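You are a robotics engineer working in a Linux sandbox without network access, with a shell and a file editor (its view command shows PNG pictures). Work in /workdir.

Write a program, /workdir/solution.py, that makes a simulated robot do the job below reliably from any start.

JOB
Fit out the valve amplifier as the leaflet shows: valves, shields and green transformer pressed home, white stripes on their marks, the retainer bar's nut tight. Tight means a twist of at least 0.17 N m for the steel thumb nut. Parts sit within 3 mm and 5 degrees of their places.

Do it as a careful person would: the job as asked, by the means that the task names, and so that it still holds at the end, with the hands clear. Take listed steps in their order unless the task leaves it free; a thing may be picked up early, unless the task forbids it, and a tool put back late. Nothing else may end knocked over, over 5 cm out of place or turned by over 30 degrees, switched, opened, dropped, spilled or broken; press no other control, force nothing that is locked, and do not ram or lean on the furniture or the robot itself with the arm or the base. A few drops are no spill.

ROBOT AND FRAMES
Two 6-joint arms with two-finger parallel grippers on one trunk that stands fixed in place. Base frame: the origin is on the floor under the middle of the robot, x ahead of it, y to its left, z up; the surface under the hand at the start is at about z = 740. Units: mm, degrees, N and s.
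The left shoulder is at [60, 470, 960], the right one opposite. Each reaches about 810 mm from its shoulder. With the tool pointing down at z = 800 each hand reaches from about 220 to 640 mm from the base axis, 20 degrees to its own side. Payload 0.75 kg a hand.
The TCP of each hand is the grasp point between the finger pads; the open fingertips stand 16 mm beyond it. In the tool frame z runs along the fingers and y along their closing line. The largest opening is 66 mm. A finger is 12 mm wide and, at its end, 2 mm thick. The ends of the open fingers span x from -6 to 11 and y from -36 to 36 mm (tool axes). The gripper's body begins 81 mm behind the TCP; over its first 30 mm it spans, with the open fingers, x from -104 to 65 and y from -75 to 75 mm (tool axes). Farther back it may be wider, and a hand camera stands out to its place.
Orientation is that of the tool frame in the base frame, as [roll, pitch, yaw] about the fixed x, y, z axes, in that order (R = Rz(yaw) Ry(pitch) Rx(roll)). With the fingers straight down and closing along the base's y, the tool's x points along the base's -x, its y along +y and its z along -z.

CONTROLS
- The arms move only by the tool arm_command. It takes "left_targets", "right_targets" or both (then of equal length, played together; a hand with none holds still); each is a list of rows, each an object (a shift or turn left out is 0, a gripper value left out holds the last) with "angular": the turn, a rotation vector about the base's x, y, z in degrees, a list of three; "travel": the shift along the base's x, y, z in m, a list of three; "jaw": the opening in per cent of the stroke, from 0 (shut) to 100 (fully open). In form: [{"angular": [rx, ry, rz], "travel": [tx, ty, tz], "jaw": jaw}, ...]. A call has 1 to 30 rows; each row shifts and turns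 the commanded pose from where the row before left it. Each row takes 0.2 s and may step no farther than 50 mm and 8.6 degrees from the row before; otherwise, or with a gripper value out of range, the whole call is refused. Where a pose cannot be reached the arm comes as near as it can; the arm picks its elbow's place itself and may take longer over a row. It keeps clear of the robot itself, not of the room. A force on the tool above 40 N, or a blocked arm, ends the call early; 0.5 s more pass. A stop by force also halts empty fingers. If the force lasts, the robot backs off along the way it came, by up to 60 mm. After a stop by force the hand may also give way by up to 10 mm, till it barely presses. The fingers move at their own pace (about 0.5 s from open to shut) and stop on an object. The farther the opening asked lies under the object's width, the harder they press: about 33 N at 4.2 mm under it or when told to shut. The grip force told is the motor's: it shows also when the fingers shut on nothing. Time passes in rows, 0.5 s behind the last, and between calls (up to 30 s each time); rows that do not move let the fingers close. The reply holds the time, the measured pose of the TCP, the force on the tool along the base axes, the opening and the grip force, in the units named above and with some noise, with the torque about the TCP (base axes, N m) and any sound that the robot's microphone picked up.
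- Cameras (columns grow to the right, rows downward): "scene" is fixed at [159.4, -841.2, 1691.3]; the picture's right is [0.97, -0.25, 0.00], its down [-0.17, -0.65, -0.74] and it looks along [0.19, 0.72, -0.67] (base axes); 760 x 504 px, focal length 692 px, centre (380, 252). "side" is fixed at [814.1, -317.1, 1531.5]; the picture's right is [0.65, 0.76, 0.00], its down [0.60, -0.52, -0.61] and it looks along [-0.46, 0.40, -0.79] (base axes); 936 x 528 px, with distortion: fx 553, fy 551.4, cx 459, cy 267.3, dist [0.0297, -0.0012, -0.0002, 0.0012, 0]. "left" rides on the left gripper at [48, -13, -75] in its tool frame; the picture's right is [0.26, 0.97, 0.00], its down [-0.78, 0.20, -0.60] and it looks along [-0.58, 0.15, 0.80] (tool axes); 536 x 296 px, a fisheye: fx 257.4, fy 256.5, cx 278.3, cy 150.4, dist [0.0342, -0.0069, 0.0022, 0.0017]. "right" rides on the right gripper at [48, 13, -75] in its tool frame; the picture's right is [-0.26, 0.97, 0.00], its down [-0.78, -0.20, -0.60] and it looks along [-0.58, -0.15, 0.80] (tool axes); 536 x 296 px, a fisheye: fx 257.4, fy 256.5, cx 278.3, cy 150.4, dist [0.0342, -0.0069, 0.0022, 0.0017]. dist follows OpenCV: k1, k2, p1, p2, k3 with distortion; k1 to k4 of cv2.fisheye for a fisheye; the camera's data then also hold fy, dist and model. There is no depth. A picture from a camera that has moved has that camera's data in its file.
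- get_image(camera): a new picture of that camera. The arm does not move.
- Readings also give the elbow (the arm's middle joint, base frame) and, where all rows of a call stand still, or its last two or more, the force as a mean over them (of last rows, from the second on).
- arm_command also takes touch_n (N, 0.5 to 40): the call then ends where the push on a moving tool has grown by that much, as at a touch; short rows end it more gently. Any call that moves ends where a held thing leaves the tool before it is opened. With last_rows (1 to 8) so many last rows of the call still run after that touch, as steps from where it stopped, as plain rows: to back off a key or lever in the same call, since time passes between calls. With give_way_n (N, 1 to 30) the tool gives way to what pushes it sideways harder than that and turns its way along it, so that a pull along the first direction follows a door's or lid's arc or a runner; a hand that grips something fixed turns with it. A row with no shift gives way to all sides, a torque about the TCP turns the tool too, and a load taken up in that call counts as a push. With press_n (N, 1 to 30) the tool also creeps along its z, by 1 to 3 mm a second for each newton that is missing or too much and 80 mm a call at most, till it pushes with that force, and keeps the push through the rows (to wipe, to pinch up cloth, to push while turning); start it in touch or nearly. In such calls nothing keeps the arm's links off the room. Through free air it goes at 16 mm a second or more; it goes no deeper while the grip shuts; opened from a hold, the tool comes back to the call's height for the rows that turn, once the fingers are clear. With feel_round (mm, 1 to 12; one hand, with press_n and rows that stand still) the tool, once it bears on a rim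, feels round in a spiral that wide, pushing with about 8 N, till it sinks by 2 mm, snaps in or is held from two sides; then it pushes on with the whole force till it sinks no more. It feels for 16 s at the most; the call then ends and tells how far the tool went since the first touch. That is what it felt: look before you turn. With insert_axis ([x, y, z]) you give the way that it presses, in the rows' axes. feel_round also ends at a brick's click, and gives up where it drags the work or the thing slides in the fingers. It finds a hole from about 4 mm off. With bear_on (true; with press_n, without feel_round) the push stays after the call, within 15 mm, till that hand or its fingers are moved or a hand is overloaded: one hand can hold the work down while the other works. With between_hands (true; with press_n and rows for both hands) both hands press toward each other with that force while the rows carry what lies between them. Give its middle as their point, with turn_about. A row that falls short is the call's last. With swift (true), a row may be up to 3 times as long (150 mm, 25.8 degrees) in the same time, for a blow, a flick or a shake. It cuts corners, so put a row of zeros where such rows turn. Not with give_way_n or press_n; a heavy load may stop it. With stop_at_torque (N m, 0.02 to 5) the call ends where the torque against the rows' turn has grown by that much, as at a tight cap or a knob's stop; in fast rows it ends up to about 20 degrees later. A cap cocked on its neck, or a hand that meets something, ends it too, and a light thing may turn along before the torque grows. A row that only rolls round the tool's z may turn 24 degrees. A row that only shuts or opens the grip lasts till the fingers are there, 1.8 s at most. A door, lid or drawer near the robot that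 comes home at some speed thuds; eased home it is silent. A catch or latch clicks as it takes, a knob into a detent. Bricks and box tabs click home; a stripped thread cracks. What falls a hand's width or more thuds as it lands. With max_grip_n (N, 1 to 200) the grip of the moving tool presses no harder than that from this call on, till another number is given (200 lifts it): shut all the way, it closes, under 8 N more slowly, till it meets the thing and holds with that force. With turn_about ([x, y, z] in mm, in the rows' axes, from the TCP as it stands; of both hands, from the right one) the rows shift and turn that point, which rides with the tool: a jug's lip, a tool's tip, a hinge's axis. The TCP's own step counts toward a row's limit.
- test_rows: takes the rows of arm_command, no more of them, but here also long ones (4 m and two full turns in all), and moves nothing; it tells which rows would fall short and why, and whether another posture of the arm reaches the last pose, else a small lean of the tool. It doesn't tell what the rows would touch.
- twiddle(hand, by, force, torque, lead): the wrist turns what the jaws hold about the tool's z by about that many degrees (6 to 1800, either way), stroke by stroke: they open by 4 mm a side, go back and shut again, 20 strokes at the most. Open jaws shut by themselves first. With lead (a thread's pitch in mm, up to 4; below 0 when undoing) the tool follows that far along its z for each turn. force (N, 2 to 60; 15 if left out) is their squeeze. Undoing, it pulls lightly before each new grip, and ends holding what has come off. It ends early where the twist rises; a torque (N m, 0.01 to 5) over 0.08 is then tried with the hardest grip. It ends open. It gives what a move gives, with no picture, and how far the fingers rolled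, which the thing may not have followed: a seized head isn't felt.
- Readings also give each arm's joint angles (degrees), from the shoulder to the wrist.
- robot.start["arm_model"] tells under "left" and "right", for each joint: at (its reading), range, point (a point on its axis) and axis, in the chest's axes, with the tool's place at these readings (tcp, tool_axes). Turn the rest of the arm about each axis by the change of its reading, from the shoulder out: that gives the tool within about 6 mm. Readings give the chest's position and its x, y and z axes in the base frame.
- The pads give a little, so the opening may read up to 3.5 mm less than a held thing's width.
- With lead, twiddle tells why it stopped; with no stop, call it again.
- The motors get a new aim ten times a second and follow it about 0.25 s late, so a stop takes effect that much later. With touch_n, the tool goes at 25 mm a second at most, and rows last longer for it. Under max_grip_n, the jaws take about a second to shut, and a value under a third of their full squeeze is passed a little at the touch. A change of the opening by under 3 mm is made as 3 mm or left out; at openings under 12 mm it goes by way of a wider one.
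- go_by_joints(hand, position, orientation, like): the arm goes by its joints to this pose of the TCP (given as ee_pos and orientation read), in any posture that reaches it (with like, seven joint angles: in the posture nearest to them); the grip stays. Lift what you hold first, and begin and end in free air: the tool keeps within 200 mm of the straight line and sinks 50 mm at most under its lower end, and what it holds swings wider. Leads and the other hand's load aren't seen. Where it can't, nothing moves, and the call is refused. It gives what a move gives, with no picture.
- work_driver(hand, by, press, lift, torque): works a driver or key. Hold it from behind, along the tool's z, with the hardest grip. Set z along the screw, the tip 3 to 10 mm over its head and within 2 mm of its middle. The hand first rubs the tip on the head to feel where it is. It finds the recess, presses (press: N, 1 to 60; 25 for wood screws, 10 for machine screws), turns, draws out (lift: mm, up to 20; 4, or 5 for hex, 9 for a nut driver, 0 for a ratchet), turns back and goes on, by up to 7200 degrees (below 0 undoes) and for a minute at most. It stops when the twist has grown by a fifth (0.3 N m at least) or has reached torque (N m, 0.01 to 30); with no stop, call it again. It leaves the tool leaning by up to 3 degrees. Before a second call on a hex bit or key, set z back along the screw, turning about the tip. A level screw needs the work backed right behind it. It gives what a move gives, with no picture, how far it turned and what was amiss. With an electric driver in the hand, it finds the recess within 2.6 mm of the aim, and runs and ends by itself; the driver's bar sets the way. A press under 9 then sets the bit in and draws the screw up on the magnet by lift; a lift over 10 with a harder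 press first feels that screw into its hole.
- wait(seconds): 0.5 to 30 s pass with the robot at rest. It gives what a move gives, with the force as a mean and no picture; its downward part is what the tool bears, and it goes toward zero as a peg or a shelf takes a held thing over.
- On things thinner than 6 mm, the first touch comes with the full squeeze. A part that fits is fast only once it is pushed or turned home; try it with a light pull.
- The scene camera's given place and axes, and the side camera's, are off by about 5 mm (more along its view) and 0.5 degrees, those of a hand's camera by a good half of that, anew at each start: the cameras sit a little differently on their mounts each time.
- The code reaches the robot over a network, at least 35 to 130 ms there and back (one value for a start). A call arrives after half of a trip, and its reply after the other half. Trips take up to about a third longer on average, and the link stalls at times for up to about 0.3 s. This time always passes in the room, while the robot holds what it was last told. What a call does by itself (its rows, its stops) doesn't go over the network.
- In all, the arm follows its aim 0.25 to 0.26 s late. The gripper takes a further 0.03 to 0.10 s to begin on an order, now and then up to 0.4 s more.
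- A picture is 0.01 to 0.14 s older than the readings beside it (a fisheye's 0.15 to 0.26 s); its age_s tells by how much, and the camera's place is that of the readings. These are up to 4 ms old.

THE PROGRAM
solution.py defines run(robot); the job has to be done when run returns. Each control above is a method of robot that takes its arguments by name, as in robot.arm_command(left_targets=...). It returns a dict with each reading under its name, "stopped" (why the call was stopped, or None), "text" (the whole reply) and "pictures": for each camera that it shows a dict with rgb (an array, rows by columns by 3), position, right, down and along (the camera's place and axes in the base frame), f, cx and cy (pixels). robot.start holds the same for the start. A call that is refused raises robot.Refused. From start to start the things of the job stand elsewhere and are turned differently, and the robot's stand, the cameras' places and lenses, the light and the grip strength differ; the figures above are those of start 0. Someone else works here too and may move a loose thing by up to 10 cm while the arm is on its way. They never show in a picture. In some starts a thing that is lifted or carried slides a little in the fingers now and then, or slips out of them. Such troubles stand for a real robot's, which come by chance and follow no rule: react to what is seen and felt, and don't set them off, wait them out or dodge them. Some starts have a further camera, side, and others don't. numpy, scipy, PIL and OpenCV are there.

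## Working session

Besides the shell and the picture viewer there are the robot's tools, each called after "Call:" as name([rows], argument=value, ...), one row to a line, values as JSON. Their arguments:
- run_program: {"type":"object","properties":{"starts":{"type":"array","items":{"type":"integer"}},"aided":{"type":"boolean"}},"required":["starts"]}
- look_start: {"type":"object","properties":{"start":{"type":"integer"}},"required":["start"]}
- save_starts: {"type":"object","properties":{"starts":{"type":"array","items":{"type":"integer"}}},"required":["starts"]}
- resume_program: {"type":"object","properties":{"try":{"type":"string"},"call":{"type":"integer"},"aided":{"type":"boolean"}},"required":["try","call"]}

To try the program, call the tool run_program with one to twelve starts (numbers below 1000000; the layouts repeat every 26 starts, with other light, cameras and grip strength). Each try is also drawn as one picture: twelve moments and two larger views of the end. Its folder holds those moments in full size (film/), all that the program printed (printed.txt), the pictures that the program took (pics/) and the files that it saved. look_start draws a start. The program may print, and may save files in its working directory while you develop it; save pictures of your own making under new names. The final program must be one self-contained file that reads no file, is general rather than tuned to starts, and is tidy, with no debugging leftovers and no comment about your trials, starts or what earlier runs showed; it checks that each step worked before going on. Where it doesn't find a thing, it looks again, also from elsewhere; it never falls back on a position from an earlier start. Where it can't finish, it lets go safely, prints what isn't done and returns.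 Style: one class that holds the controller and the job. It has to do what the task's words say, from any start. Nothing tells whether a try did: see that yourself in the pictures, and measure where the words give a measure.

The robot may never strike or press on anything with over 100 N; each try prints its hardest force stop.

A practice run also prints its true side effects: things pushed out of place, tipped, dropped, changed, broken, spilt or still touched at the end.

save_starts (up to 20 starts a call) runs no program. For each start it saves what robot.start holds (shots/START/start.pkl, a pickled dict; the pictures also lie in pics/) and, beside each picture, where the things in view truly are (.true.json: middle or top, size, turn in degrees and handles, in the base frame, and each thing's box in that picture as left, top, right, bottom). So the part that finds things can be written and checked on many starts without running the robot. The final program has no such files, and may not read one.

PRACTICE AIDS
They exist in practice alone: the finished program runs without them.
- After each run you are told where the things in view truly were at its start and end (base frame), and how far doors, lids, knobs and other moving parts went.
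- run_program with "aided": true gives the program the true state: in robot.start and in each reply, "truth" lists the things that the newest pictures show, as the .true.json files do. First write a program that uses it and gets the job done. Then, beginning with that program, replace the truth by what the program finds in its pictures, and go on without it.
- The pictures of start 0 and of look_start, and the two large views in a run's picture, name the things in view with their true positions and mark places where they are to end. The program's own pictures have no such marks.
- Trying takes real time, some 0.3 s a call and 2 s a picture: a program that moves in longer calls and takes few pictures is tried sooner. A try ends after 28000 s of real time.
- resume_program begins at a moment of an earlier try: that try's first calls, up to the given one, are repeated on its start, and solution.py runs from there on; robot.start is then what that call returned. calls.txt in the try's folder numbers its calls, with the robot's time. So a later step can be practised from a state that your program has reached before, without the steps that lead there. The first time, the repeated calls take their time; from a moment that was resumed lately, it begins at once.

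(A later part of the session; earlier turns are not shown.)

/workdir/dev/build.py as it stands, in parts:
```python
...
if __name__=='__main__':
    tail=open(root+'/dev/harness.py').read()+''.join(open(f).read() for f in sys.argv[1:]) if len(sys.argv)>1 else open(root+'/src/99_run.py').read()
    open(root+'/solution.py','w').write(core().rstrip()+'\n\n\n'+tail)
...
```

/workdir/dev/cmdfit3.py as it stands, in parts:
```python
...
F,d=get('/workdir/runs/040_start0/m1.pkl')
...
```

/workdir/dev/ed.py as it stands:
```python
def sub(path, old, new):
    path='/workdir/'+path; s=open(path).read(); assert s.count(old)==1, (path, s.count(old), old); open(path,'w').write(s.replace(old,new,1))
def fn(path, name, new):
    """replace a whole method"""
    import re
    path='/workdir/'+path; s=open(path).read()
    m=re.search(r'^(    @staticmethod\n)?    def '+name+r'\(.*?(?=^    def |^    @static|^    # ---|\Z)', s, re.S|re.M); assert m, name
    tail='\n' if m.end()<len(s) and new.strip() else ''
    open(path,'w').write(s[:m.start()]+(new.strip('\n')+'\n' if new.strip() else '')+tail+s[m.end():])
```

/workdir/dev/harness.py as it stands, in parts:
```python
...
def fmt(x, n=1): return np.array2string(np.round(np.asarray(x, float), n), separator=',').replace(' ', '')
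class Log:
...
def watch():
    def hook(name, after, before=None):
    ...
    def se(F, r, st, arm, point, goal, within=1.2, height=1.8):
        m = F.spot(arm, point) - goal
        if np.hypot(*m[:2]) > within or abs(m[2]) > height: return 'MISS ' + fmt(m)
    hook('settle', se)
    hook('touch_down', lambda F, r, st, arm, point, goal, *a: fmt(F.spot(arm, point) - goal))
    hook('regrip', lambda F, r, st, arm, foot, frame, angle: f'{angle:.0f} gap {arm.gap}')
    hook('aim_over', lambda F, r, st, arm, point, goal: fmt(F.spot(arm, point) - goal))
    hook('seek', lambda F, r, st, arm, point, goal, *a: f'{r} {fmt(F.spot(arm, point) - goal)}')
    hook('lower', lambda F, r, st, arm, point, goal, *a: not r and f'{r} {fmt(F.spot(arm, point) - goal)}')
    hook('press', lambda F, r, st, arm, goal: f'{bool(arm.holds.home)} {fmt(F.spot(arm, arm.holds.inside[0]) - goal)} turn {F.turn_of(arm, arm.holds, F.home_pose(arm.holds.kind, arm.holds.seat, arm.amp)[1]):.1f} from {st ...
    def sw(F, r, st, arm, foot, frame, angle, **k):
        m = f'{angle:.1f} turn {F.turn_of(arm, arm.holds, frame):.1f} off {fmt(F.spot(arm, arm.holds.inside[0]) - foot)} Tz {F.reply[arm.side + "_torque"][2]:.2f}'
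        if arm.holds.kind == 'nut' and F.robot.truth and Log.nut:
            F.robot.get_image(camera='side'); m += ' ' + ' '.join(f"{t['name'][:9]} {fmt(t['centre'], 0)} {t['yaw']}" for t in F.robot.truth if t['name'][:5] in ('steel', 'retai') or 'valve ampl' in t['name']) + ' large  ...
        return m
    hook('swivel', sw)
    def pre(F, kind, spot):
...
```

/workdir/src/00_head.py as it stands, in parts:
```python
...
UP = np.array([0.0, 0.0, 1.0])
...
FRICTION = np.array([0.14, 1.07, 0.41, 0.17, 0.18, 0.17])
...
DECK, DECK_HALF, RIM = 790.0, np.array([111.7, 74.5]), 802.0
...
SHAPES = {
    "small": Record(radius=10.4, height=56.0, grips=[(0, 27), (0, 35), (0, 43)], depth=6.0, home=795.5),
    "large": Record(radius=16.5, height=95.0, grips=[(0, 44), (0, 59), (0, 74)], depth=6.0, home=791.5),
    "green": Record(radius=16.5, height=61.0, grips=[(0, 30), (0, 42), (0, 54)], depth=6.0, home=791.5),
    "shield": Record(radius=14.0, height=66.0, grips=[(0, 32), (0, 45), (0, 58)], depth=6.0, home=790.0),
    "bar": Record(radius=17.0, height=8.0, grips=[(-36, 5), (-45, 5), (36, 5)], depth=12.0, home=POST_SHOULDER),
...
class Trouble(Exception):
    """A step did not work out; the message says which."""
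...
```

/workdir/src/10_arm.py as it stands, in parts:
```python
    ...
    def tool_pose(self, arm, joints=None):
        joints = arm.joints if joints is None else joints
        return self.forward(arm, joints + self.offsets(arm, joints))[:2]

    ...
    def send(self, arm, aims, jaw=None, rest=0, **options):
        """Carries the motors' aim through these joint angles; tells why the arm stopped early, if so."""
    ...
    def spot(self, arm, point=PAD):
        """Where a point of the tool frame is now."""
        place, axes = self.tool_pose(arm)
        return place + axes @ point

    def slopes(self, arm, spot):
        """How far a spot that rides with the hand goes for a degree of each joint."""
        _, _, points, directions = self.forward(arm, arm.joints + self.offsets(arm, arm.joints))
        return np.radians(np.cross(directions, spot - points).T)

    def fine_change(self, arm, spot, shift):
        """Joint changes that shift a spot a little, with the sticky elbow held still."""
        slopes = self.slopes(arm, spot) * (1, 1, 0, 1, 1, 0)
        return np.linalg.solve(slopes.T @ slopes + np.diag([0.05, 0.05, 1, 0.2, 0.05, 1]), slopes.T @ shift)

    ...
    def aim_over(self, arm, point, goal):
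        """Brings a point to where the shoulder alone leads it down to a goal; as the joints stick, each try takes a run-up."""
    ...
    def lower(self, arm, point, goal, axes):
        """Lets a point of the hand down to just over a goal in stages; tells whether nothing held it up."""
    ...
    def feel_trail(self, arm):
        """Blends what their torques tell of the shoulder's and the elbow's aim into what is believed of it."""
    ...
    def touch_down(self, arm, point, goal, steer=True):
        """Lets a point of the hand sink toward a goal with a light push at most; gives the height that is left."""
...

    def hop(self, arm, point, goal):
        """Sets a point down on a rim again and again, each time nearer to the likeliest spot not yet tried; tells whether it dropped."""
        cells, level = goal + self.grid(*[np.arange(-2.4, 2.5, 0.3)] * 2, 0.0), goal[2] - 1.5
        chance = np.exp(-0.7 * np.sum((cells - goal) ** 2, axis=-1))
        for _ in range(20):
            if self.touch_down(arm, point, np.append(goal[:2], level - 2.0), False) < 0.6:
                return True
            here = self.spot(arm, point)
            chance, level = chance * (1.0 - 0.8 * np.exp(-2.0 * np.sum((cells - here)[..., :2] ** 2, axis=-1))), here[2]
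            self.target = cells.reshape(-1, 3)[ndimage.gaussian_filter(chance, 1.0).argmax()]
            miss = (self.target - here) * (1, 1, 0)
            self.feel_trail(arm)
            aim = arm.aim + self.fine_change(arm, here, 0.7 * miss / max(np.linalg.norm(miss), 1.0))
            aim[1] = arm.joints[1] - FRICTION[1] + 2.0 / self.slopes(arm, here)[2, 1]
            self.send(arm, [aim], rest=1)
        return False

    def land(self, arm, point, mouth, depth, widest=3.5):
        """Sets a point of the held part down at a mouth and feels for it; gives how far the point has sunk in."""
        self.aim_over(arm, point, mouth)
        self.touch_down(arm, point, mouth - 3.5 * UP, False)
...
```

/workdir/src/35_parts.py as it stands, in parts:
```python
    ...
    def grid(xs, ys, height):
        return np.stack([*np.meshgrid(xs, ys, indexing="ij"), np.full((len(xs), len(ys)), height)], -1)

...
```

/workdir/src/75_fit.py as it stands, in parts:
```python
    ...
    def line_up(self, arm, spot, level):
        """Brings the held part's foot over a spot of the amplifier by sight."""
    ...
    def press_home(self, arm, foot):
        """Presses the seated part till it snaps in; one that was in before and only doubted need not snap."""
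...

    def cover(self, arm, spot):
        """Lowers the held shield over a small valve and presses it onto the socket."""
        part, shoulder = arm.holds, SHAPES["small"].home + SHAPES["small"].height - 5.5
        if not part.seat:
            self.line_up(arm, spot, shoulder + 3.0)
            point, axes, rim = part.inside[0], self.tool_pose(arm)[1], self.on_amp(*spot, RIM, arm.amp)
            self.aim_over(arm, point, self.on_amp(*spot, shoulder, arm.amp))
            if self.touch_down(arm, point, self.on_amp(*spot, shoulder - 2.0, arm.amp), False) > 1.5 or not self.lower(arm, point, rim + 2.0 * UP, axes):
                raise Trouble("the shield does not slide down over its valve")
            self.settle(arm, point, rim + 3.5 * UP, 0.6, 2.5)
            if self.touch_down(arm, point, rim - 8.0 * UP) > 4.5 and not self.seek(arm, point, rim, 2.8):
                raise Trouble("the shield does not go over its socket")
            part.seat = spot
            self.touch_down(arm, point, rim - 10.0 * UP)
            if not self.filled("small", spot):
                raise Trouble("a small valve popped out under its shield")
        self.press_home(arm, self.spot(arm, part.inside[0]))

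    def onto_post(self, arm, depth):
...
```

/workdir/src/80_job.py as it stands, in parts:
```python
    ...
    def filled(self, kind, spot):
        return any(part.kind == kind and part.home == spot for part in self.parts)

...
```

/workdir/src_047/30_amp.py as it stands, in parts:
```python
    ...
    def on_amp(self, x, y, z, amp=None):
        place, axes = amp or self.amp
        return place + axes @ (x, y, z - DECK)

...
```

```bash
cd /workdir/dev; export PYTHONPATH=$PYTHONPATH:.; cat > /tmp/p.py <<'E'
from ed import *
fn('src/10_arm.py','hop','''
    def hop(self, arm, point, goal):
        """Lets a point sink past a goal; from a rim it is lifted and set down on the likeliest spot not yet tried. Tells whether it got by."""
        cells, target, still = goal + self.grid(*[np.arange(-2.4, 2.5, 0.3)] * 2, 0.0), goal, 0
        chance = np.exp(-0.7 * np.sum((cells - goal) ** 2, axis=-1))
        for _ in range(64):
            here = self.spot(arm, point)
            if here[2] < goal[2] - 4.5:
                return True
            if still == 2:
                chance *= 1.0 - 0.8 * np.exp(-2.0 * np.sum((cells - here)[..., :2] ** 2, axis=-1))
                target = cells.reshape(-1, 3)[ndimage.gaussian_filter(chance, 1.0).argmax()]
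            self.feel_trail(arm)
            miss, rise = (target - here) * (1, 1, 0) * (still != 1), 2.0 if still == 2 else -4.0
            aim = arm.aim + self.fine_change(arm, here, 0.6 * miss / max(np.linalg.norm(miss), 1.0))
            aim[1] = arm.joints[1] + rise / self.slopes(arm, here)[2, 1] - np.sign(rise) * FRICTION[1]
            self.send(arm, [aim], rest=2)
            still = 0 if self.spot(arm, point)[2] < here[2] - 0.6 else (still + 1) % 3
        return False
''')
fn('src/75_fit.py','cover','''
    def cover(self, arm, spot):
        """Lowers the held shield over a small valve, which a touch from the side would loosen, and presses it onto the socket."""
        part, top = arm.holds, SHAPES["small"].home + SHAPES["small"].height
        if not part.seat:
            self.line_up(arm, spot, top - 2.5)
            point, axes, rim = part.inside[0], self.tool_pose(arm)[1], self.on_amp(*spot, RIM, arm.amp)
            self.aim_over(arm, point, self.on_amp(*spot, top - 10.0, arm.amp))
            if self.touch_down(arm, point, self.on_amp(*spot, top - 7.5, arm.amp), False) > 1.5 or not self.lower(arm, point, rim + 2.0 * UP, axes):
                raise Trouble("the shield does not slide down over its valve")
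            if not self.hop(arm, point, rim):
                raise Trouble("the shield does not go over its socket")
            part.seat = spot
            self.touch_down(arm, point, np.append(self.spot(arm, point)[:2], RIM - 10.0))
            if not self.filled("small", spot):
                raise Trouble("a small valve popped out under its shield")
        self.press_home(arm, self.spot(arm, part.inside[0]))
''')
sub('dev/harness.py',"    hook('lower',","    hook('hop', lambda F, r, st, arm, point, goal, *a: f'{r} {fmt(F.spot(arm, point) - goal)}')\n    hook('lower',")
E
python3 /tmp/p.py; cd /workdir; grep -v "^dump\|settle\|regrip\|swivel" runs/048_start46/printed.txt | cut -c1-200 | sed -n 1,45p
```

```text
  #67 read_stripe(0) doubt 8.0 dir -158.4 true (-157.0, 0)
  #67 read_stripe(0) doubt 45.0 dir 8.1 true (-10.0, 0)
  #67 read_stripe(0) doubt 7.9 dir -129.5 true (-132.0, 0)
  #67 take_stock(0) bar[304.,-131.,750.]1.06 green[394.,-156.,751.]1.12 large[597.,-17.,739.]1.01 large[543.,-160.,752.]0.97 shield[304.,107.,739.]1.15 shield[270.,156.,739.]1.14 shield[583.,161.,740.
  #67 next_move(0) ==== small (26.0, -41.0): small at [616.,-186.,740.] right merit 10.0 lean 40 head 86 h 43 aside None t 86
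  #70 confirm(0) v0 score 0.99 moved [-1.1,-5.2,0.] z 740.1 tilt [0.,0.1]
  #76 confirm(0) v1 score 0.93 moved [-0.4,-1.2,0.9] z 741.0 tilt [-0.,0.3]
  #80 inspect(1) v2 share 0.72/0.73 change [0.,0.7,0.3,0.3,0.] gap 19.7
  #82 inspect(1) v3 share 0.65/0.65 change [0.,0.,0.4,0.4,0.] gap 19.7
  #82 sight_again(0) fit 0.65 share 0.88 n 212 off [-0.7,1.,0.8] [0.1,-0.1,-0.1] | true-est (tool x,y,z) [6.9,0.,-3.2] tilt 2 est [-0.4,-0.1]
  #84 inspect(1) v4 share 0.55/0.55 change [-0.,0.1,0.5,0.1,0.] gap 19.7
  #84 sight_again(0) fit 0.55 share 0.89 n 382 off [-0.5,1.,0.6] [0.1,-0.1,-0.] | true-est (tool x,y,z) [6.8,-0.4,-2.7] tilt 1 est [-0.4,0.1]
  #87 aim_over(2) [0.5,1.,5.8]
  #91 touch_down(4) [0.7,1.3,7.3]
  #98 seek(7) False [1.7,1.6,4.]
  advance raised: the small valve did not go into its socket
small valve: the small valve did not go into its socket
  #100 inspect(1) v5 share 0.61/0.65 change [-0.1,-0.,-0.,0.2,0.1] gap 19.4
  #102 inspect(1) v0 share 0.64/0.76 change [0.1,0.7,0.9,-0.5,0.] gap 19.4
  #102 sight_again(0) fit 0.76 share 0.81 n 173 off [0.3,2.7,1.4] [-0.,-0.,-0.1] | true-est (tool x,y,z) [7.1,-0.2,-2.4] tilt 1 est [-0.7,-0.4]
  #104 inspect(1) v1 share 0.61/0.60 change [0.1,0.4,0.8,0.2,0.] gap 19.4
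  #104 sight_again(0) fit 0.60 share 0.70 n 270 off [-0.,2.4,1.2] [-0.3,0.3,-0.4] | true-est (tool x,y,z) [8.1,0.3,-1.7] tilt 0 est [1.1,-0.3]
  #108 aim_over(1) [0.2,1.5,3.9]
  #110 touch_down(2) [-0.,1.3,6.7]
  #117 seek(7) False [2.1,1.9,3.2]
  advance raised: the small valve did not go into its socket
small valve: the small valve did not go into its socket
  #119 inspect(1) v2 share 0.63/0.71 change [0.1,0.,1.3,-0.3,0.] gap 19.4
  #121 inspect(1) v0 share 0.59/0.73 change [0.1,1.,0.,0.5,0.] gap 19.4
  #125 touch_down(3) [0.7,2.,15.4]
  #128 advance(9) state vaam:822/-94
  #128 next_move(0) ==== small (26.0, -41.0): small at [310.,203.,742.] left merit 10.5 lean 15 head -97 h 43 aside None t 203
  #133 confirm(0) v0 score 1.05 moved [0.4,1.6,-1.7] z 740.0 tilt [-0.1,0.1]
  #138 confirm(0) v1 score 0.99 moved [0.4,-0.1,-0.1] z 739.9 tilt [-0.1,0.2]
  #141 inspect(1) v2 share 0.90/0.90 change [-0.1,1.1,-0.1,-0.5,-0.] gap 19.4
  #143 inspect(1) v3 share 0.73/0.73 change [0.1,0.3,0.8,-0.2,-0.] gap 19.4
  #143 sight_again(0) fit 0.73 share 0.92 n 167 off [0.4,0.7,0.5] [0.5,-0.9,0.1] | true-est (tool x,y,z) [0.2,-0.1,-1.] tilt 1 est [0.1,0.7]
  #145 inspect(1) v4 share 0.78/0.78 change [-0.,0.1,-0.1,0.1,-0.] gap 19.4
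  #145 sight_again(0) fit 0.78 share 0.93 n 310 off [0.3,0.7,0.4] [0.3,-0.8,0.1] | true-est (tool x,y,z) [-0.2,0.5,-0.5] tilt 0 est [0.2,-0.]
  #148 aim_over(2) [0.8,-0.,3.]
  #150 touch_down(2) [-0.7,0.8,0.1]
  #153 touch_down(3) [0.6,-0.6,1.9]
  #155 touch_down(2) [0.,-0.,2.]
   HEARD 159 ['heard: snap']
  #159 press(4) True [-0.2,0.5,-1.3] turn 180.0 from 179.8
```

```bash
cd /workdir/dev; export PYTHONPATH=$PYTHONPATH:.; cat vw.py; cat vz.py; sed -n 130,256p ../src/35_parts.py; python3 vw.py 048_start46/m1 2 0 1 2 4
```

```text
from lib import *
def pic(F,v,k=2,ov=True):
    im=cv2.resize((255*np.clip(v.rgb/240,0,1)**.75).astype(np.uint8),None,fx=k,fy=k,interpolation=cv2.INTER_CUBIC)
    if ov and getattr(v,'held',None):
        kind,foot,frame=v.held; E=Fitter.outline(kind,(v.place-foot)@frame); draw(v,np.vstack([Fitter.project(v,foot+p[x]@frame.T) for p,_,_,x in E]),(255,0,255),im,k)
    if ov and getattr(v,'amp',None):
        E=F.amp_outline((v.place-v.amp[0])@v.amp[1]); draw(v,Fitter.project(v,v.amp[0]+np.vstack([e[0] for e in E])@v.amp[1].T),(0,255,255),im,k)
    return im
if __name__=='__main__':
    F,d=get(glob.glob('/workdir/runs/'+sys.argv[1]+'.pkl')[0]); V=d['views']; idx=[int(a) for a in sys.argv[3:]] or range(len(V))
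    mont([pic(F,V[i]) for i in idx],'/tmp/m.png',int(sys.argv[2]),min(1,1.75/int(sys.argv[2])),list(idx))
from lib import *
# zoomed crops of logged views: run/dump:idx ...
ims=[];lab=[]; cache={}
for a in sys.argv[2:]:
    p,i=a.split(':')
    if p not in cache: cache={p:get(glob.glob('/workdir/runs/'+p+'.pkl')[0])}
    F,d=cache[p]
    for j in i.split(','):
        v=d['views'][int(j)]; kind,foot,frame=v.held; c=foot+frame[:,2]*SHAPES[kind].height/2
        uv=F.project(v,c[None])[0]; h=int(max(45,1.0*SHAPES[kind].height*257/np.linalg.norm(c-v.place))); k=440/(2*h)
        M=np.array([[k,0,220-k*uv[0]],[0,k,220-k*uv[1]]]); im=cv2.warpAffine((255*np.clip(v.rgb/240,0,1)**.75).astype(np.uint8),M,(440,440),flags=cv2.INTER_CUBIC)
        E=Fitter.outline(kind,(v.place-foot)@frame)
        for q in np.vstack([Fitter.project(v,foot+p_[x]@frame.T) for p_,_,_,x in E]): cv2.circle(im,tuple(np.rint(M@[*q,1]).astype(int).tolist()),1,(255,0,255),-1)
        ims.append(im); lab.append(p.split('/')[-1]+':'+j)
mont(ims,'/tmp/m.png',int(sys.argv[1]),1,lab)
        feet = foot + shifts + tell * (frame[:, 2] - frames[:, :, 2])
        best = np.argmax(self.match(views, kind, feet, frames, max(step, 2.0), solids) - 0.006 * np.linalg.norm(shifts, axis=1))
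        return feet[best], frames[best]

    def cap_signs(self, views, foot, frame, solids):
        """Evidence that a lying small valve has its cap where this pose has it: that end is the darker one."""
        patch = self.grid(np.linspace(17.5, 22.0, 4), np.linspace(-5.0, 5.0, 5), 0.0).reshape(-1, 3) @ spin(2, bearing(frame[:, 2])).T
        middle, total = foot + SMALL_MIDDLE * frame[:, 2], 0.0
        for view in views:
            shades = []
            for points in (middle + patch, middle - patch):
                pixels = self.project(view, points)
                seen = (self.sample(self.layer(view, "open"), pixels) > 0.99) & self.in_sight(view.place, points, solids)
                shades += [np.log(np.median(self.sample(self.layer(view, "light"), pixels[seen])) + 0.1)] if seen.mean() > 0.6 else []
            trust = (1.0 - (unit(middle - view.place) @ frame[:, 2]) ** 2) ** 3 * min(200.0 / np.linalg.norm(middle - view.place), 1.5)
            total += trust * np.clip(shades[1] - shades[0], -0.4, 0.4) if len(shades) == 2 else 0.0
        return total

    def refine(self, views, kind, foot, frame, step, count, spread, solids, sense=0.0):
        """A thing's pose and score from a guess that may be some steps off.

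        One that lies is also tried end for end; `sense` is the evidence so far that it lies the guessed way round."""
        guesses, fits, lying = [(foot, frame, sense)], [], frame[2, 2] < 0.7
        if lying:
            guesses.append((foot + (2.0 * SMALL_MIDDLE if kind == "small" else SHAPES[kind].height + 5.0) * frame[:, 2], spin(2, 180.0) @ frame, -sense))
        for *guess, sense in guesses:
            fit = self.fit(views, kind, *self.home_in(views, kind, *guess, step, count, solids), spread, (3, 2), TELLTALES[kind][0], solids)
            fit.sense = sense + (self.cap_signs(views, fit.foot, fit.frame, solids) if lying and kind == "small" else 0.0)
            fits.append(fit)
        best = max(fits, key=lambda fit: fit.score + fit.sense)
        best.sense = best.sense + best.score - np.mean([fit.score + fit.sense for fit in fits])
        return best

    def new_part(self, kind, foot, frame, score, sense=0.0):
        part = Record(kind=kind, score=score, sense=sense, seat=None, home=None, others=None, doubt=GUESS, looked=np.zeros(360), moves=0, misses=0, tried=[], turned=0.0)
        part.foot, part.frame, part.inside, part.gripped = foot, frame, (foot, frame), (foot, frame)
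        part.solid = self.solid_of(kind, foot, frame) if kind in SHAPES else None
        return part

    def candidates(self, views, kind, xs, ys, lying, solids):
        """The best few poses of a kind of thing over a patch of the bench, standing or lying."""
        tell, name, least, grain = TELLTALES[kind]
        if lying:
            levels, frames = [TABLE + SHAPES[kind].radius], spin(2, np.arange(0.0, 360.0, 20.0)) @ spin(1, 90.0)
        else:
            levels = [TABLE + tell + lift for lift in {"bar": [12.0], "shield": [0.0], "nut": [0.0], "rack": [0.0]}.get(kind, [0.0, 12.5])]
            frames = spin(2, np.arange(0.0, 180.0, 6.0) if kind in ("bar", "rack") else np.zeros(1))
        step = grain * (1.5 if lying else 1.0)
        cells = np.array([self.grid(np.arange(*xs, step), np.arange(*ys, step), level) for level in levels])
        values = np.nan_to_num(self.consensus(views, name.lstrip("-"), cells), posinf=float(name[0] == "-"))
        if name[0] == "-":
            values = np.minimum(ndimage.grey_closing(values, (1, 13, 13)), 1.0 if kind in ("small", "large") else 1.3) - values
        elif kind in ("bar", "rack"):
            values = ndimage.uniform_filter(values, (1, 7, 7))
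        cells = cells[(values > least) & (np.minimum(self.distance(cells, solids), self.beside(cells)) > (6.0 if lying else 0.0))]
        frames = np.tile(frames, (len(cells), 1, 1))
        cells = np.repeat(cells, len(frames) // max(len(cells), 1), axis=0)
        feet = cells - tell * frames[:, :, 2]
        scores, found = self.match(views, kind, feet, frames, grain, solids), []
        while len(found) < 3 + 2 * COUNTS.get(kind, 0) and scores.max(initial=0.0) > 0.12:
            best = scores.argmax()
            scores[np.hypot(*(cells - cells[best]).T[:2]) < 6.0 * grain] = 0.0
            how = (4, (3, 3, 2, 2, 2, 5)) if lying else (2, (8, 8, 8, 0.2, 0.2, 8))
            fit = self.refine(self.showing(views, cells[best]), kind, feet[best], frames[best], step / 2.5, *how, solids)
            found.append(self.new_part(kind, fit.foot, fit.frame, fit.score, fit.sense))
        return found

    def find_parts(self, views, xs, ys):
        """Adds the parts that are still unaccounted for, as far as they show on this patch of the bench."""
        for kind in ("bar", "green", "large", "shield", "small", "nut"):
            missing = COUNTS[kind] - sum(part.kind == kind for part in self.parts)
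            if not missing:
                continue
            solids = self.solids()
            found = self.candidates(views, kind, xs, ys, False, solids)
            if kind == "small" or kind in ("green", "large") and sum(part.score > 0.9 for part in found) < missing:
                found += self.candidates(views, kind, xs, ys, True, solids)
            for part in sorted(found, key=lambda part: -part.score):
                axis = part.foot + np.linspace(0.45, 0.9, 5)[:, None] * SHAPES[kind].height * part.frame[:, 2]
                apart = self.distance(axis, self.solids()).min() > min(SHAPES[kind].radius, 12.0) - (8.0 if self.lies(part) else 4.0)
                if missing and apart and part.score > (0.7 if kind == "nut" else 0.55):
                    self.parts.append(part)
                    missing -= 1
            for view in views:
                view.layers = {name: view.layers[name] for name in ("open", "grey") if name in view.layers}

    def find_fixtures(self, views):
        """Finds the rack, and how high the things of the neighbouring bays stand."""
        racks = self.candidates(views, "rack", (self.front + 50.0, self.back - 50.0), (self.middle - 220.0, self.middle + 220.0), False, self.amp_solids())
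        for rack in sorted((rack for rack in racks if rack.score > 0.55), key=lambda rack: -rack.score)[:1]:
            self.fixtures.append(np.array([*rack.foot[:2], bearing(rack.frame[:, 0]), 105.0, 55.0, 0.0, TABLE + 22.0]))
        xs, ys, zs = (FIELD_LOW[axis] + FIELD_STEP * np.arange(FIELD_SIZE[axis]) for axis in range(3))
        beside = np.abs(np.abs(ys - self.middle) - BAY_HALF - 110.0) < 90.0
        taken = np.zeros(FIELD_SIZE, bool)
        taken[:, beside, 0] = ((xs > self.front + 10.0) & (xs < self.back))[:, None]
        for level in np.flatnonzero(zs < TABLE + 110.0)[1:]:
            cells = self.grid(xs, ys[beside], zs[level])[taken[:, beside, level - 1]]
            stays = np.zeros(taken[:, beside, level].shape, bool)
            stays[taken[:, beside, level - 1]] = self.consensus(views, "vivid", cells, 0.2) > 0.3
            taken[:, beside, level] = ndimage.binary_opening(stays, np.ones((3, 3)))
        taken[..., 0] = False
        self.field = (ndimage.distance_transform_edt(~taken) * FIELD_STEP - FIELD_STEP / 2).astype(np.float32)

    def beside(self, points):
        """From each point to the things of the neighbouring bays."""
        cells = np.clip(np.rint((points - FIELD_LOW) / FIELD_STEP), 0, np.array(FIELD_SIZE) - 1).astype(np.int16)
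        return self.field[cells[..., 0], cells[..., 1], cells[..., 2]]

    def stripe_signs(self, views, kind, foot, frame, solids):
        """For each degree round a keyed part's own axes: how much it looks like the stripe, and how well it is seen."""
        angles = np.arange(360.0)
        total, weight = np.zeros(360), np.zeros(360)
        for view in views:
            for radii, heights, flank, square in STRIPES[kind]:
                points = foot + (np.array(radii)[..., None] * compass(angles)[:, None] + np.array(heights)[..., None] * UP) @ frame.T
                normals = (compass(angles) if np.ndim(heights) else np.tile(UP, (360, 1))) @ frame.T
                pixels, middles = self.project(view, points), points.mean(1)
                facing = np.sum(normals * unit((view.place - middles) @ (np.eye(3) - np.ndim(heights) * np.outer(frame[:, 2], frame[:, 2]))), axis=1)
                shade = self.sample(self.layer(view, "white" if kind == "large" else "green"), pixels) * (1.0 if kind == "large" else -1.0)
                inside = ndimage.uniform_filter1d(shade, 7, axis=0, mode="wrap")
                ridge = np.quantile(inside - np.maximum(np.roll(shade, flank, 0), np.roll(shade, -flank, 0)), 0.35, axis=1)
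                width = np.linalg.norm(np.roll(pixels, 6, 0) - np.roll(pixels, -6, 0), axis=2).mean(1)
                seen = (self.sample(self.layer(view, "open"), pixels).min(1) > 0.99) & (facing > square) & self.in_sight(view.place, middles, solids, 2.5)
                trust = seen * np.clip(width / 6.0 - 0.25, 0.0, 1.0) * np.clip(np.linalg.norm(pixels[:, 0] - pixels[:, -1], axis=1) / 12.0, 0.0, 1.0)
                total += trust * np.clip(ridge, -0.05, 0.3)
                weight += trust
        return total, weight
```

View /tmp/m.png

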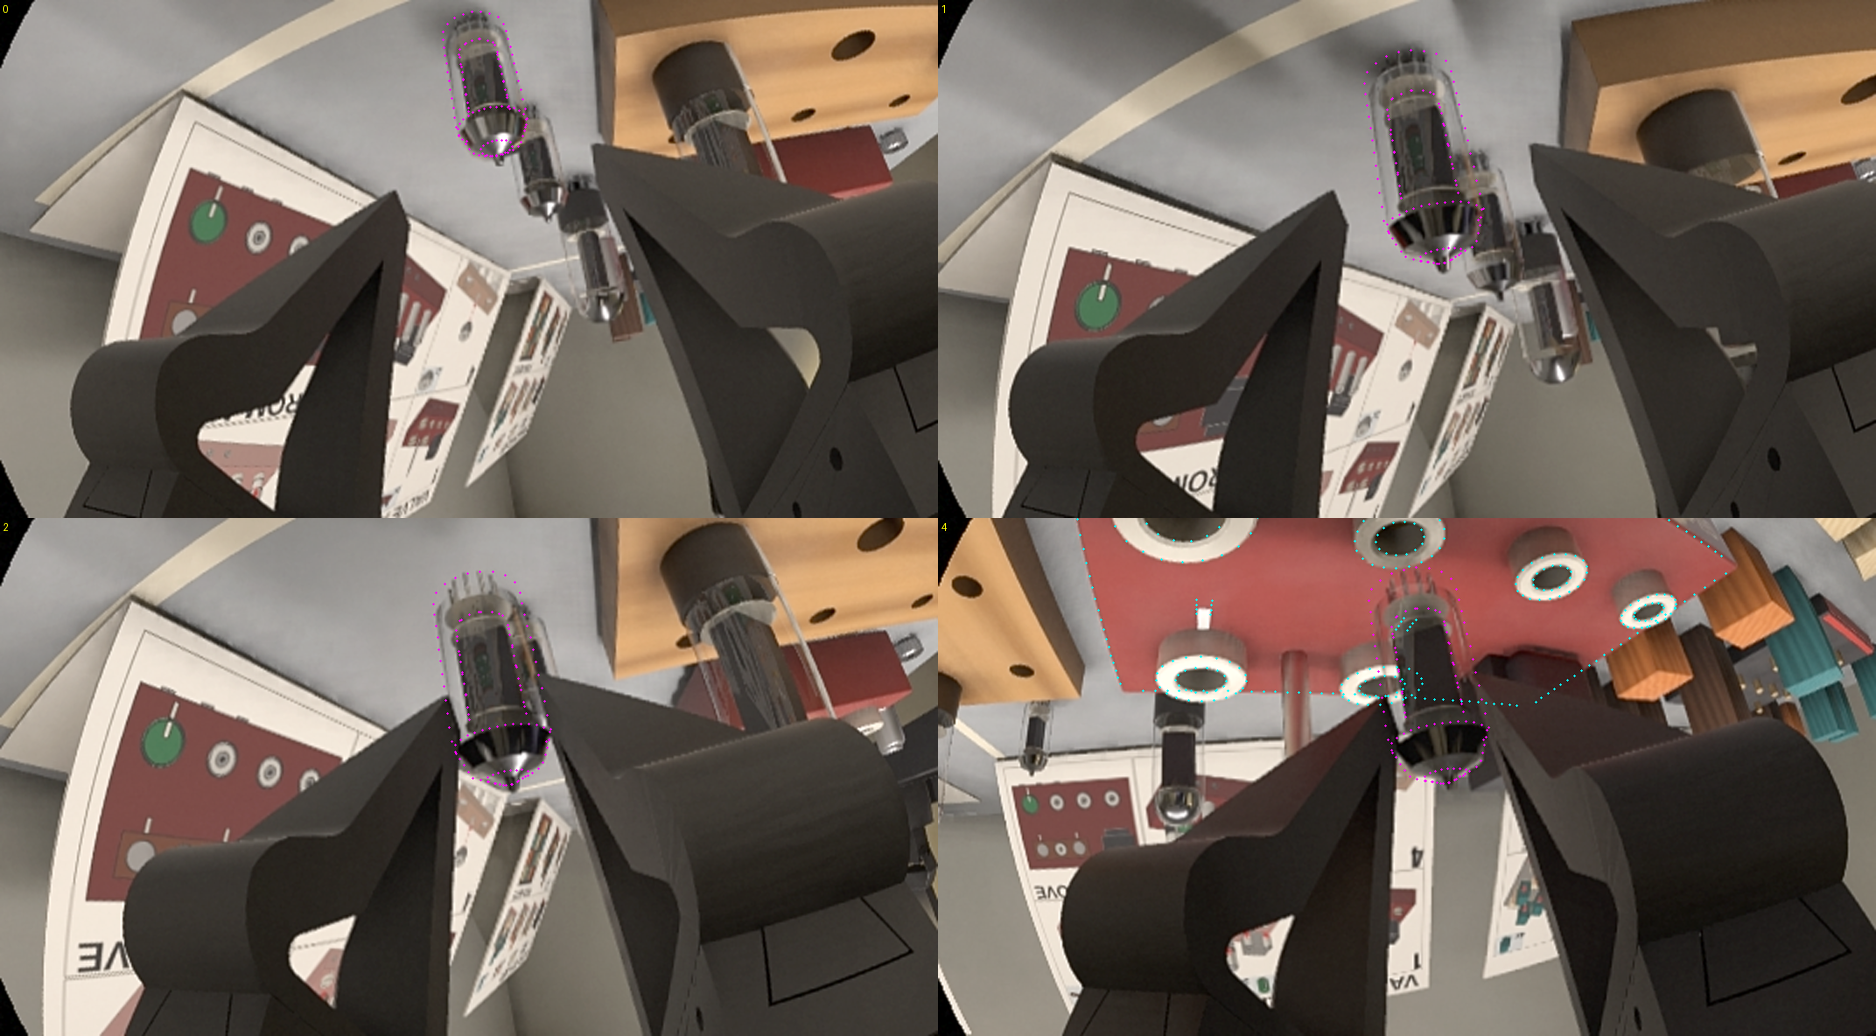

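```bash
cd /workdir; ls src dev; wc -l src/*; cat src/00_head.py src/05_init.py
```

```text
dev:
V.pkl
V2.pkl
ba1.py
ba2.py
ba3.py
ba_amp.py
base.py
build.py
cam.py
cmdfit.py
cmdfit2.py
cmdfit3.py
ds.py
e1.py
e10.py
e11.py
e12.py
e13.py
e14.py
e15.py
e16.py
e17.py
e18.py
e19.py
e2.py
e3.py
e4.py
e5.py
e6.py
e7.py
e8.py
e9.py
ed.py
feas.py
feas2.py
feas3.py
fr.py
fr2.py
fr3.py
harness.py
lib.py
mklie.py
mkset.py
mont.py
ortho.py
plan_plot.py
plot.py
reach.py
sag.py
set_bar.pkl
set_green.pkl
set_large.pkl
set_lie.pkl
set_nut.pkl
set_shield.pkl
set_small.pkl
st.py
st1.py
survey.py
survey.txt
sv.py
sweep.py
t1.py
t10.py
t11.py
t12.py
t13.py
t14.py
t15.py
t16.py
t17.py
t18.py
t19.py
t2.py
t20.py
t21.py
t22.py
t23.py
t24.py
t25.py
t26.py
t27.py
t28.py
t29.py
t3.py
t30.py
t31.py
t32.py
t33.py
t34.py
t35.py
t36.py
t4.py
t5.py
t6.py
t7.py
t8.py
t9.py
t_amp.py
tips.py
tips2.py
tq.py
tr.py
tr2.py
tr3.py
tr4.py
tr5.py
v1.png
v2.png
views.py
vw.py
vz.py
why.py

src:
00_head.py
05_init.py
10_arm.py
20_see.py
30_amp.py
35_parts.py
40_survey.py
50_plan.py
60_grasp.py
70_handle.py
75_fit.py
80_job.py
99_run.py
   151 src/00_head.py
    10 src/05_init.py
   327 src/10_arm.py
   170 src/20_see.py
   207 src/30_amp.py
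   256 src/35_parts.py
   121 src/40_survey.py
    90 src/50_plan.py
   210 src/60_grasp.py
   280 src/70_handle.py
   224 src/75_fit.py
    97 src/80_job.py
     2 src/99_run.py
  2145 total
"""Fits out the valve amplifier with two soft arms and their hand cameras.

Lengths are in mm, angles in degrees.  The arms are calibrated on the amplifier
itself, and all places are kept in that calibrated frame.
"""
import re
from types import SimpleNamespace as Record

import cv2
import numpy as np
from scipy import ndimage
from scipy.spatial.transform import Rotation

SIDES = ("left", "right")
UP = np.array([0.0, 0.0, 1.0])
TABLE = 740.0

# The arms: link lengths, joint ranges, friction band (half, degrees), stiffness (N m a degree),
# sag (degrees for each m of the hand's lever) and the middle of the pads in the tool frame.
UPPER_ARM, FOREARM, HAND, ELBOW_BEND = 305.94, 300.0, 200.0, 11.31
JOINT_LOW = np.array([-165.0, -95.0, 20.0, -160.0, 7.0, -163.0])
JOINT_HIGH = np.array([165.0, 69.3, 168.0, 160.0, 118.0, 163.0])
FRICTION = np.array([0.14, 1.07, 0.41, 0.17, 0.18, 0.17])
STIFFNESS = np.array([2.5, 2.6, 6.0, 0.6, 0.8, 0.5])
RUN_UP = np.array([0.6, 0.0, 0.0, 1.2, 1.2, 0.0])
FELT, SHOULDER_ZERO = np.array([False, True, True, False, False, False]), 0.3
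SAG = np.array([0.0, 2.06, 0.57, 3.0, 2.6, 0.0])
PAD = np.array([3.0, 0.0, 6.0])
STROKE = 66.0
# The front and the top of the beam that carries the arms.
BEAM_FRONT, BEAM_TOP = 184.0, 840.0

# Outline of a fingertip as its camera sees it, in tool axes, y from the pad.
FINGER_OUTLINE = np.array([[13.7, 14.45, -12.0], [7.7, 3.45, 16.0], [7.7, 0.0, 16.0], [-1.5, 0.0, 16.0], [-14.6, 3.6, -20.0]])
# Cross sections of a finger: z, x from and to, y from and to.
FINGER_SECTIONS = np.array([[16, -2, 10, 0, 2], [0, -8, 12, 1, 8], [-20, -17, 17, 3, 18], [-45, -27, 29, 5, 25], [-66, -20, 20, 6, 25]], float)
# The rest of the hand as boxes: x, y and z from and to.
HAND_BOXES = [(-20, 20, -76, 76, -95, -68), (-38, 20, -27, 27, -130, -95), (-112, -55, -30, 30, -130, -90), (-55, -38, -20, 20, -130, -105),
              (20, 62, -24, 24, -92, -70), (-30, 30, -30, 30, -215, -130)]

# The amplifier in its own frame: x along the rows of sockets, the marks point to -y.
DECK, DECK_HALF, RIM = 790.0, np.array([111.7, 74.5]), 802.0
SOCKETS = {"green": [(80.0, -41.0)], "large": [(74.0, 41.0), (0.0, 41.0)], "small": [(26.0, -41.0), (-26.0, -41.0), (-78.0, -41.0)]}
RINGS = {"green": (9.8, 17.5), "large": (9.8, 17.5), "small": (6.3, 11.7)}
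POST, POST_SHOULDER, POST_TOP = (37.0, 41.0), 884.0, 905.0
PITCH, NUT_RUN, TIGHT = 1.0, 6.0, 0.28
MAINS, MAINS_HALF, MAINS_TOP = (-77.0, 41.0), (31.0, 28.0), 850.0

# The parts: radius, height, where the pads may take them (along the heading, above the foot),
# how far along the fingers, and the height of the foot at home.
SHAPES = {
    "small": Record(radius=10.4, height=56.0, grips=[(0, 27), (0, 35), (0, 43)], depth=6.0, home=795.5),
    "large": Record(radius=16.5, height=95.0, grips=[(0, 44), (0, 59), (0, 74)], depth=6.0, home=791.5),
    "green": Record(radius=16.5, height=61.0, grips=[(0, 30), (0, 42), (0, 54)], depth=6.0, home=791.5),
    "shield": Record(radius=14.0, height=66.0, grips=[(0, 32), (0, 45), (0, 58)], depth=6.0, home=790.0),
    "bar": Record(radius=17.0, height=8.0, grips=[(-36, 5), (-45, 5), (36, 5)], depth=12.0, home=POST_SHOULDER),
    "nut": Record(radius=12.0, height=14.0, grips=[(0, 11.0)], depth=12.0, home=POST_SHOULDER + 8.0),
}
NAMES = {"small": "small valve", "large": "large valve", "green": "green transformer", "shield": "shield", "bar": "retainer bar", "nut": "thumb nut"}
COUNTS = {"green": 1, "large": 2, "small": 3, "shield": 3, "bar": 1, "nut": 1}
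STAGES = {"green": 0, "large": 0, "small": 0, "shield": 1, "bar": 2, "nut": 3}
BAR_HALF, BAY_HALF, SMALL_MIDDLE = 56.0, 215.0, 27.0
FIELD_LOW, FIELD_STEP, FIELD_SIZE = np.array([200.0, -640.0, TABLE]), 6.0, (100, 210, 28)
LEANS, TURN_STEP, OPENING = np.arange(-145.0, 146.0, 5.0), 7.5, 11.0
TURNED = ("green", "large", "nut")
# Doubt about where a stripe is, in degrees: good enough to carry the part, to press it, and a mere guess.
SURE, FAIR, GUESS = 2.3, 6.0, 45.0


class Trouble(Exception):
    """A step did not work out; the message says which."""


def spin(axis, angle):
    """Rotation matrix about the x (0), y (1) or z (2) axis; angle may be an array."""
    angle = np.radians(angle)
    i, j = (axis + 1) % 3, (axis + 2) % 3
    matrix = np.zeros(np.shape(angle) + (3, 3))
    matrix[..., axis, axis] = 1.0
    matrix[..., i, i] = matrix[..., j, j] = np.cos(angle)
    matrix[..., j, i] = np.sin(angle)
    matrix[..., i, j] = -np.sin(angle)
    return matrix


def twist(vector):
    return cv2.Rodrigues(np.radians(np.asarray(vector, float)))[0]


def untwist(matrix):
    return Rotation.from_matrix(matrix).as_rotvec(degrees=True)


def attitude(heading, lean):
    """Tool axes with the fingers level with each other, pointing `lean` away from straight down."""
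    return spin(2, heading) @ spin(1, -np.asarray(lean, float)) @ np.diag([-1.0, 1.0, -1.0])


def wrap(angle):
    return (angle + 180.0) % 360.0 - 180.0


def unit(vectors):
    return vectors / (np.linalg.norm(vectors, axis=-1, keepdims=True) + 1e-12)


def bearing(vector):
    return np.degrees(np.arctan2(vector[..., 1], vector[..., 0]))


def compass(angle):
    angle = np.radians(angle)
    return np.stack([np.cos(angle), np.sin(angle), np.zeros_like(angle)], -1)


def rings(*circles, at=0.0):
    """Points on level circles, each given by its radius and height."""
    return np.vstack([radius * compass(np.arange(0.0, 360.0, 7.5)) + (at, 0.0, z) for radius, z in circles])


def slab(half_x, half_y, *heights):
    return np.array([(x, y, z) for x in (-half_x, half_x) for y in (-half_y, half_y) for z in heights])


# How the things look, as convex pieces: points, the layer that is higher inside, edge points, slack in mm.
# Glass and mirrors have edges of either sign; a valve's cap comes first, as it hides what lies behind it.
LOOKS = {
    "small": [(rings((10.1, 44.0), (7.5, 50.0), (1.5, 52.8)), "edge", 32, 0.1), (rings((10.4, 7.0), (10.4, 44.0)), "edge", 40, 0.1),
              (rings((6.0, 15.0), (6.0, 39.0)), "edge", 28, 1.0), (rings((6.0, 15.0), (6.0, 39.0)), "-light", 16, 1.0),
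              (rings((4.5, 51.4), (1.5, 52.8)), "-edge", 16, 3.0)],
    "large": [(rings(*((15.5 * np.cos(a), 79.0 + 15.5 * np.sin(a)) for a in np.linspace(0.0, 1.5, 9))), "edge", 32, 0.1),
              (rings((15.8, 33.0), (15.8, 79.0)), "edge", 32, 0.1), (rings((9.5, 31.0), (9.5, 79.0)), "-light", 16, 2.0),
              (rings((16.5, 11.0), (16.5, 31.0)), "-light", 24, 0.1), (rings((16.5, 11.0), (16.5, 31.0)), "edge", 24, 0.1)],
    "green": [(rings((16.5, 11.0), (16.5, 61.0)), "green", 48, 0.1)],
    "shield": [(rings((13.8, 0.0), (13.8, 64.5), (12.3, 66.0)), "any", 32, 0.2), (rings((12.3, 66.0)), "any", 16, 0.2), (rings((5.65, 66.0)), "-light", 24, 0.0)],
    "nut": [(rings((12.0, 4.0), (12.0, 14.0)), "any", 20, 0.3), (rings((11.7, 14.0)), "any", 16, 0.3), (rings((3.0, 14.0)), "-light", 16, 0.1)],
    "bar": [(slab(BAR_HALF, 17.0, 0.0, 8.0), "warm", 48, 0.1), (rings((13.0, 8.0), at=-37.0), "any", 12, 0.1),
            (rings((13.0, 8.0), at=37.0), "any", 12, 0.1), (rings((3.3, 8.0)), "-light", 8, 0.1)],
    "rack": [(slab(105.0, 55.0, 0.0, 22.0), "warm", 64, 0.5)],
}
# The stripes on the keyed parts: radii, heights, degrees to clear ground beside them, and how squarely they must be seen.
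STRIPES = {"large": [(16.7, np.linspace(14.0, 28.0, 6), 13, 0.4), (16.0, np.linspace(48.0, 72.0, 6), 11, 0.9)],
           "green": [(16.7, np.linspace(20.0, 56.0, 6), 13, 0.4), (np.linspace(9.0, 14.0, 6), 61.0, 22, 0.35)]}
# What gives a thing away: the height of a spot on its axis, a layer, its least value there, and the step of the search.
TELLTALES = {"small": (33.0, "-light", 0.17, 2.5), "large": (22.0, "-light", 0.25, 3.0), "green": (40.0, "green", 0.25, 4.0),
             "shield": (66.0, "-light", 0.3, 2.5), "nut": (14.0, "-light", 0.2, 1.5), "bar": (8.0, "warm", 0.4, 4.0), "rack": (22.0, "warm", 0.55, 8.0)}


class Fitter:
    """The controller and the job."""

    def __init__(self, robot):
        self.robot = robot
        self.arms = {side: self.make_arm(side) for side in SIDES}
        self.body, self.outlines = self.body_cloud(), {}
        self.amp, self.sightings = None, []
        self.middle, self.front, self.back = 0.0, 240.0, 700.0
        self.parts, self.fixtures, self.field = [], [], np.full(FIELD_SIZE, 99.0, np.float32)
        self.lost, self.rounds, self.pops, self.failures = [], 0, [], {}
        self.take_readings(robot.start)
```

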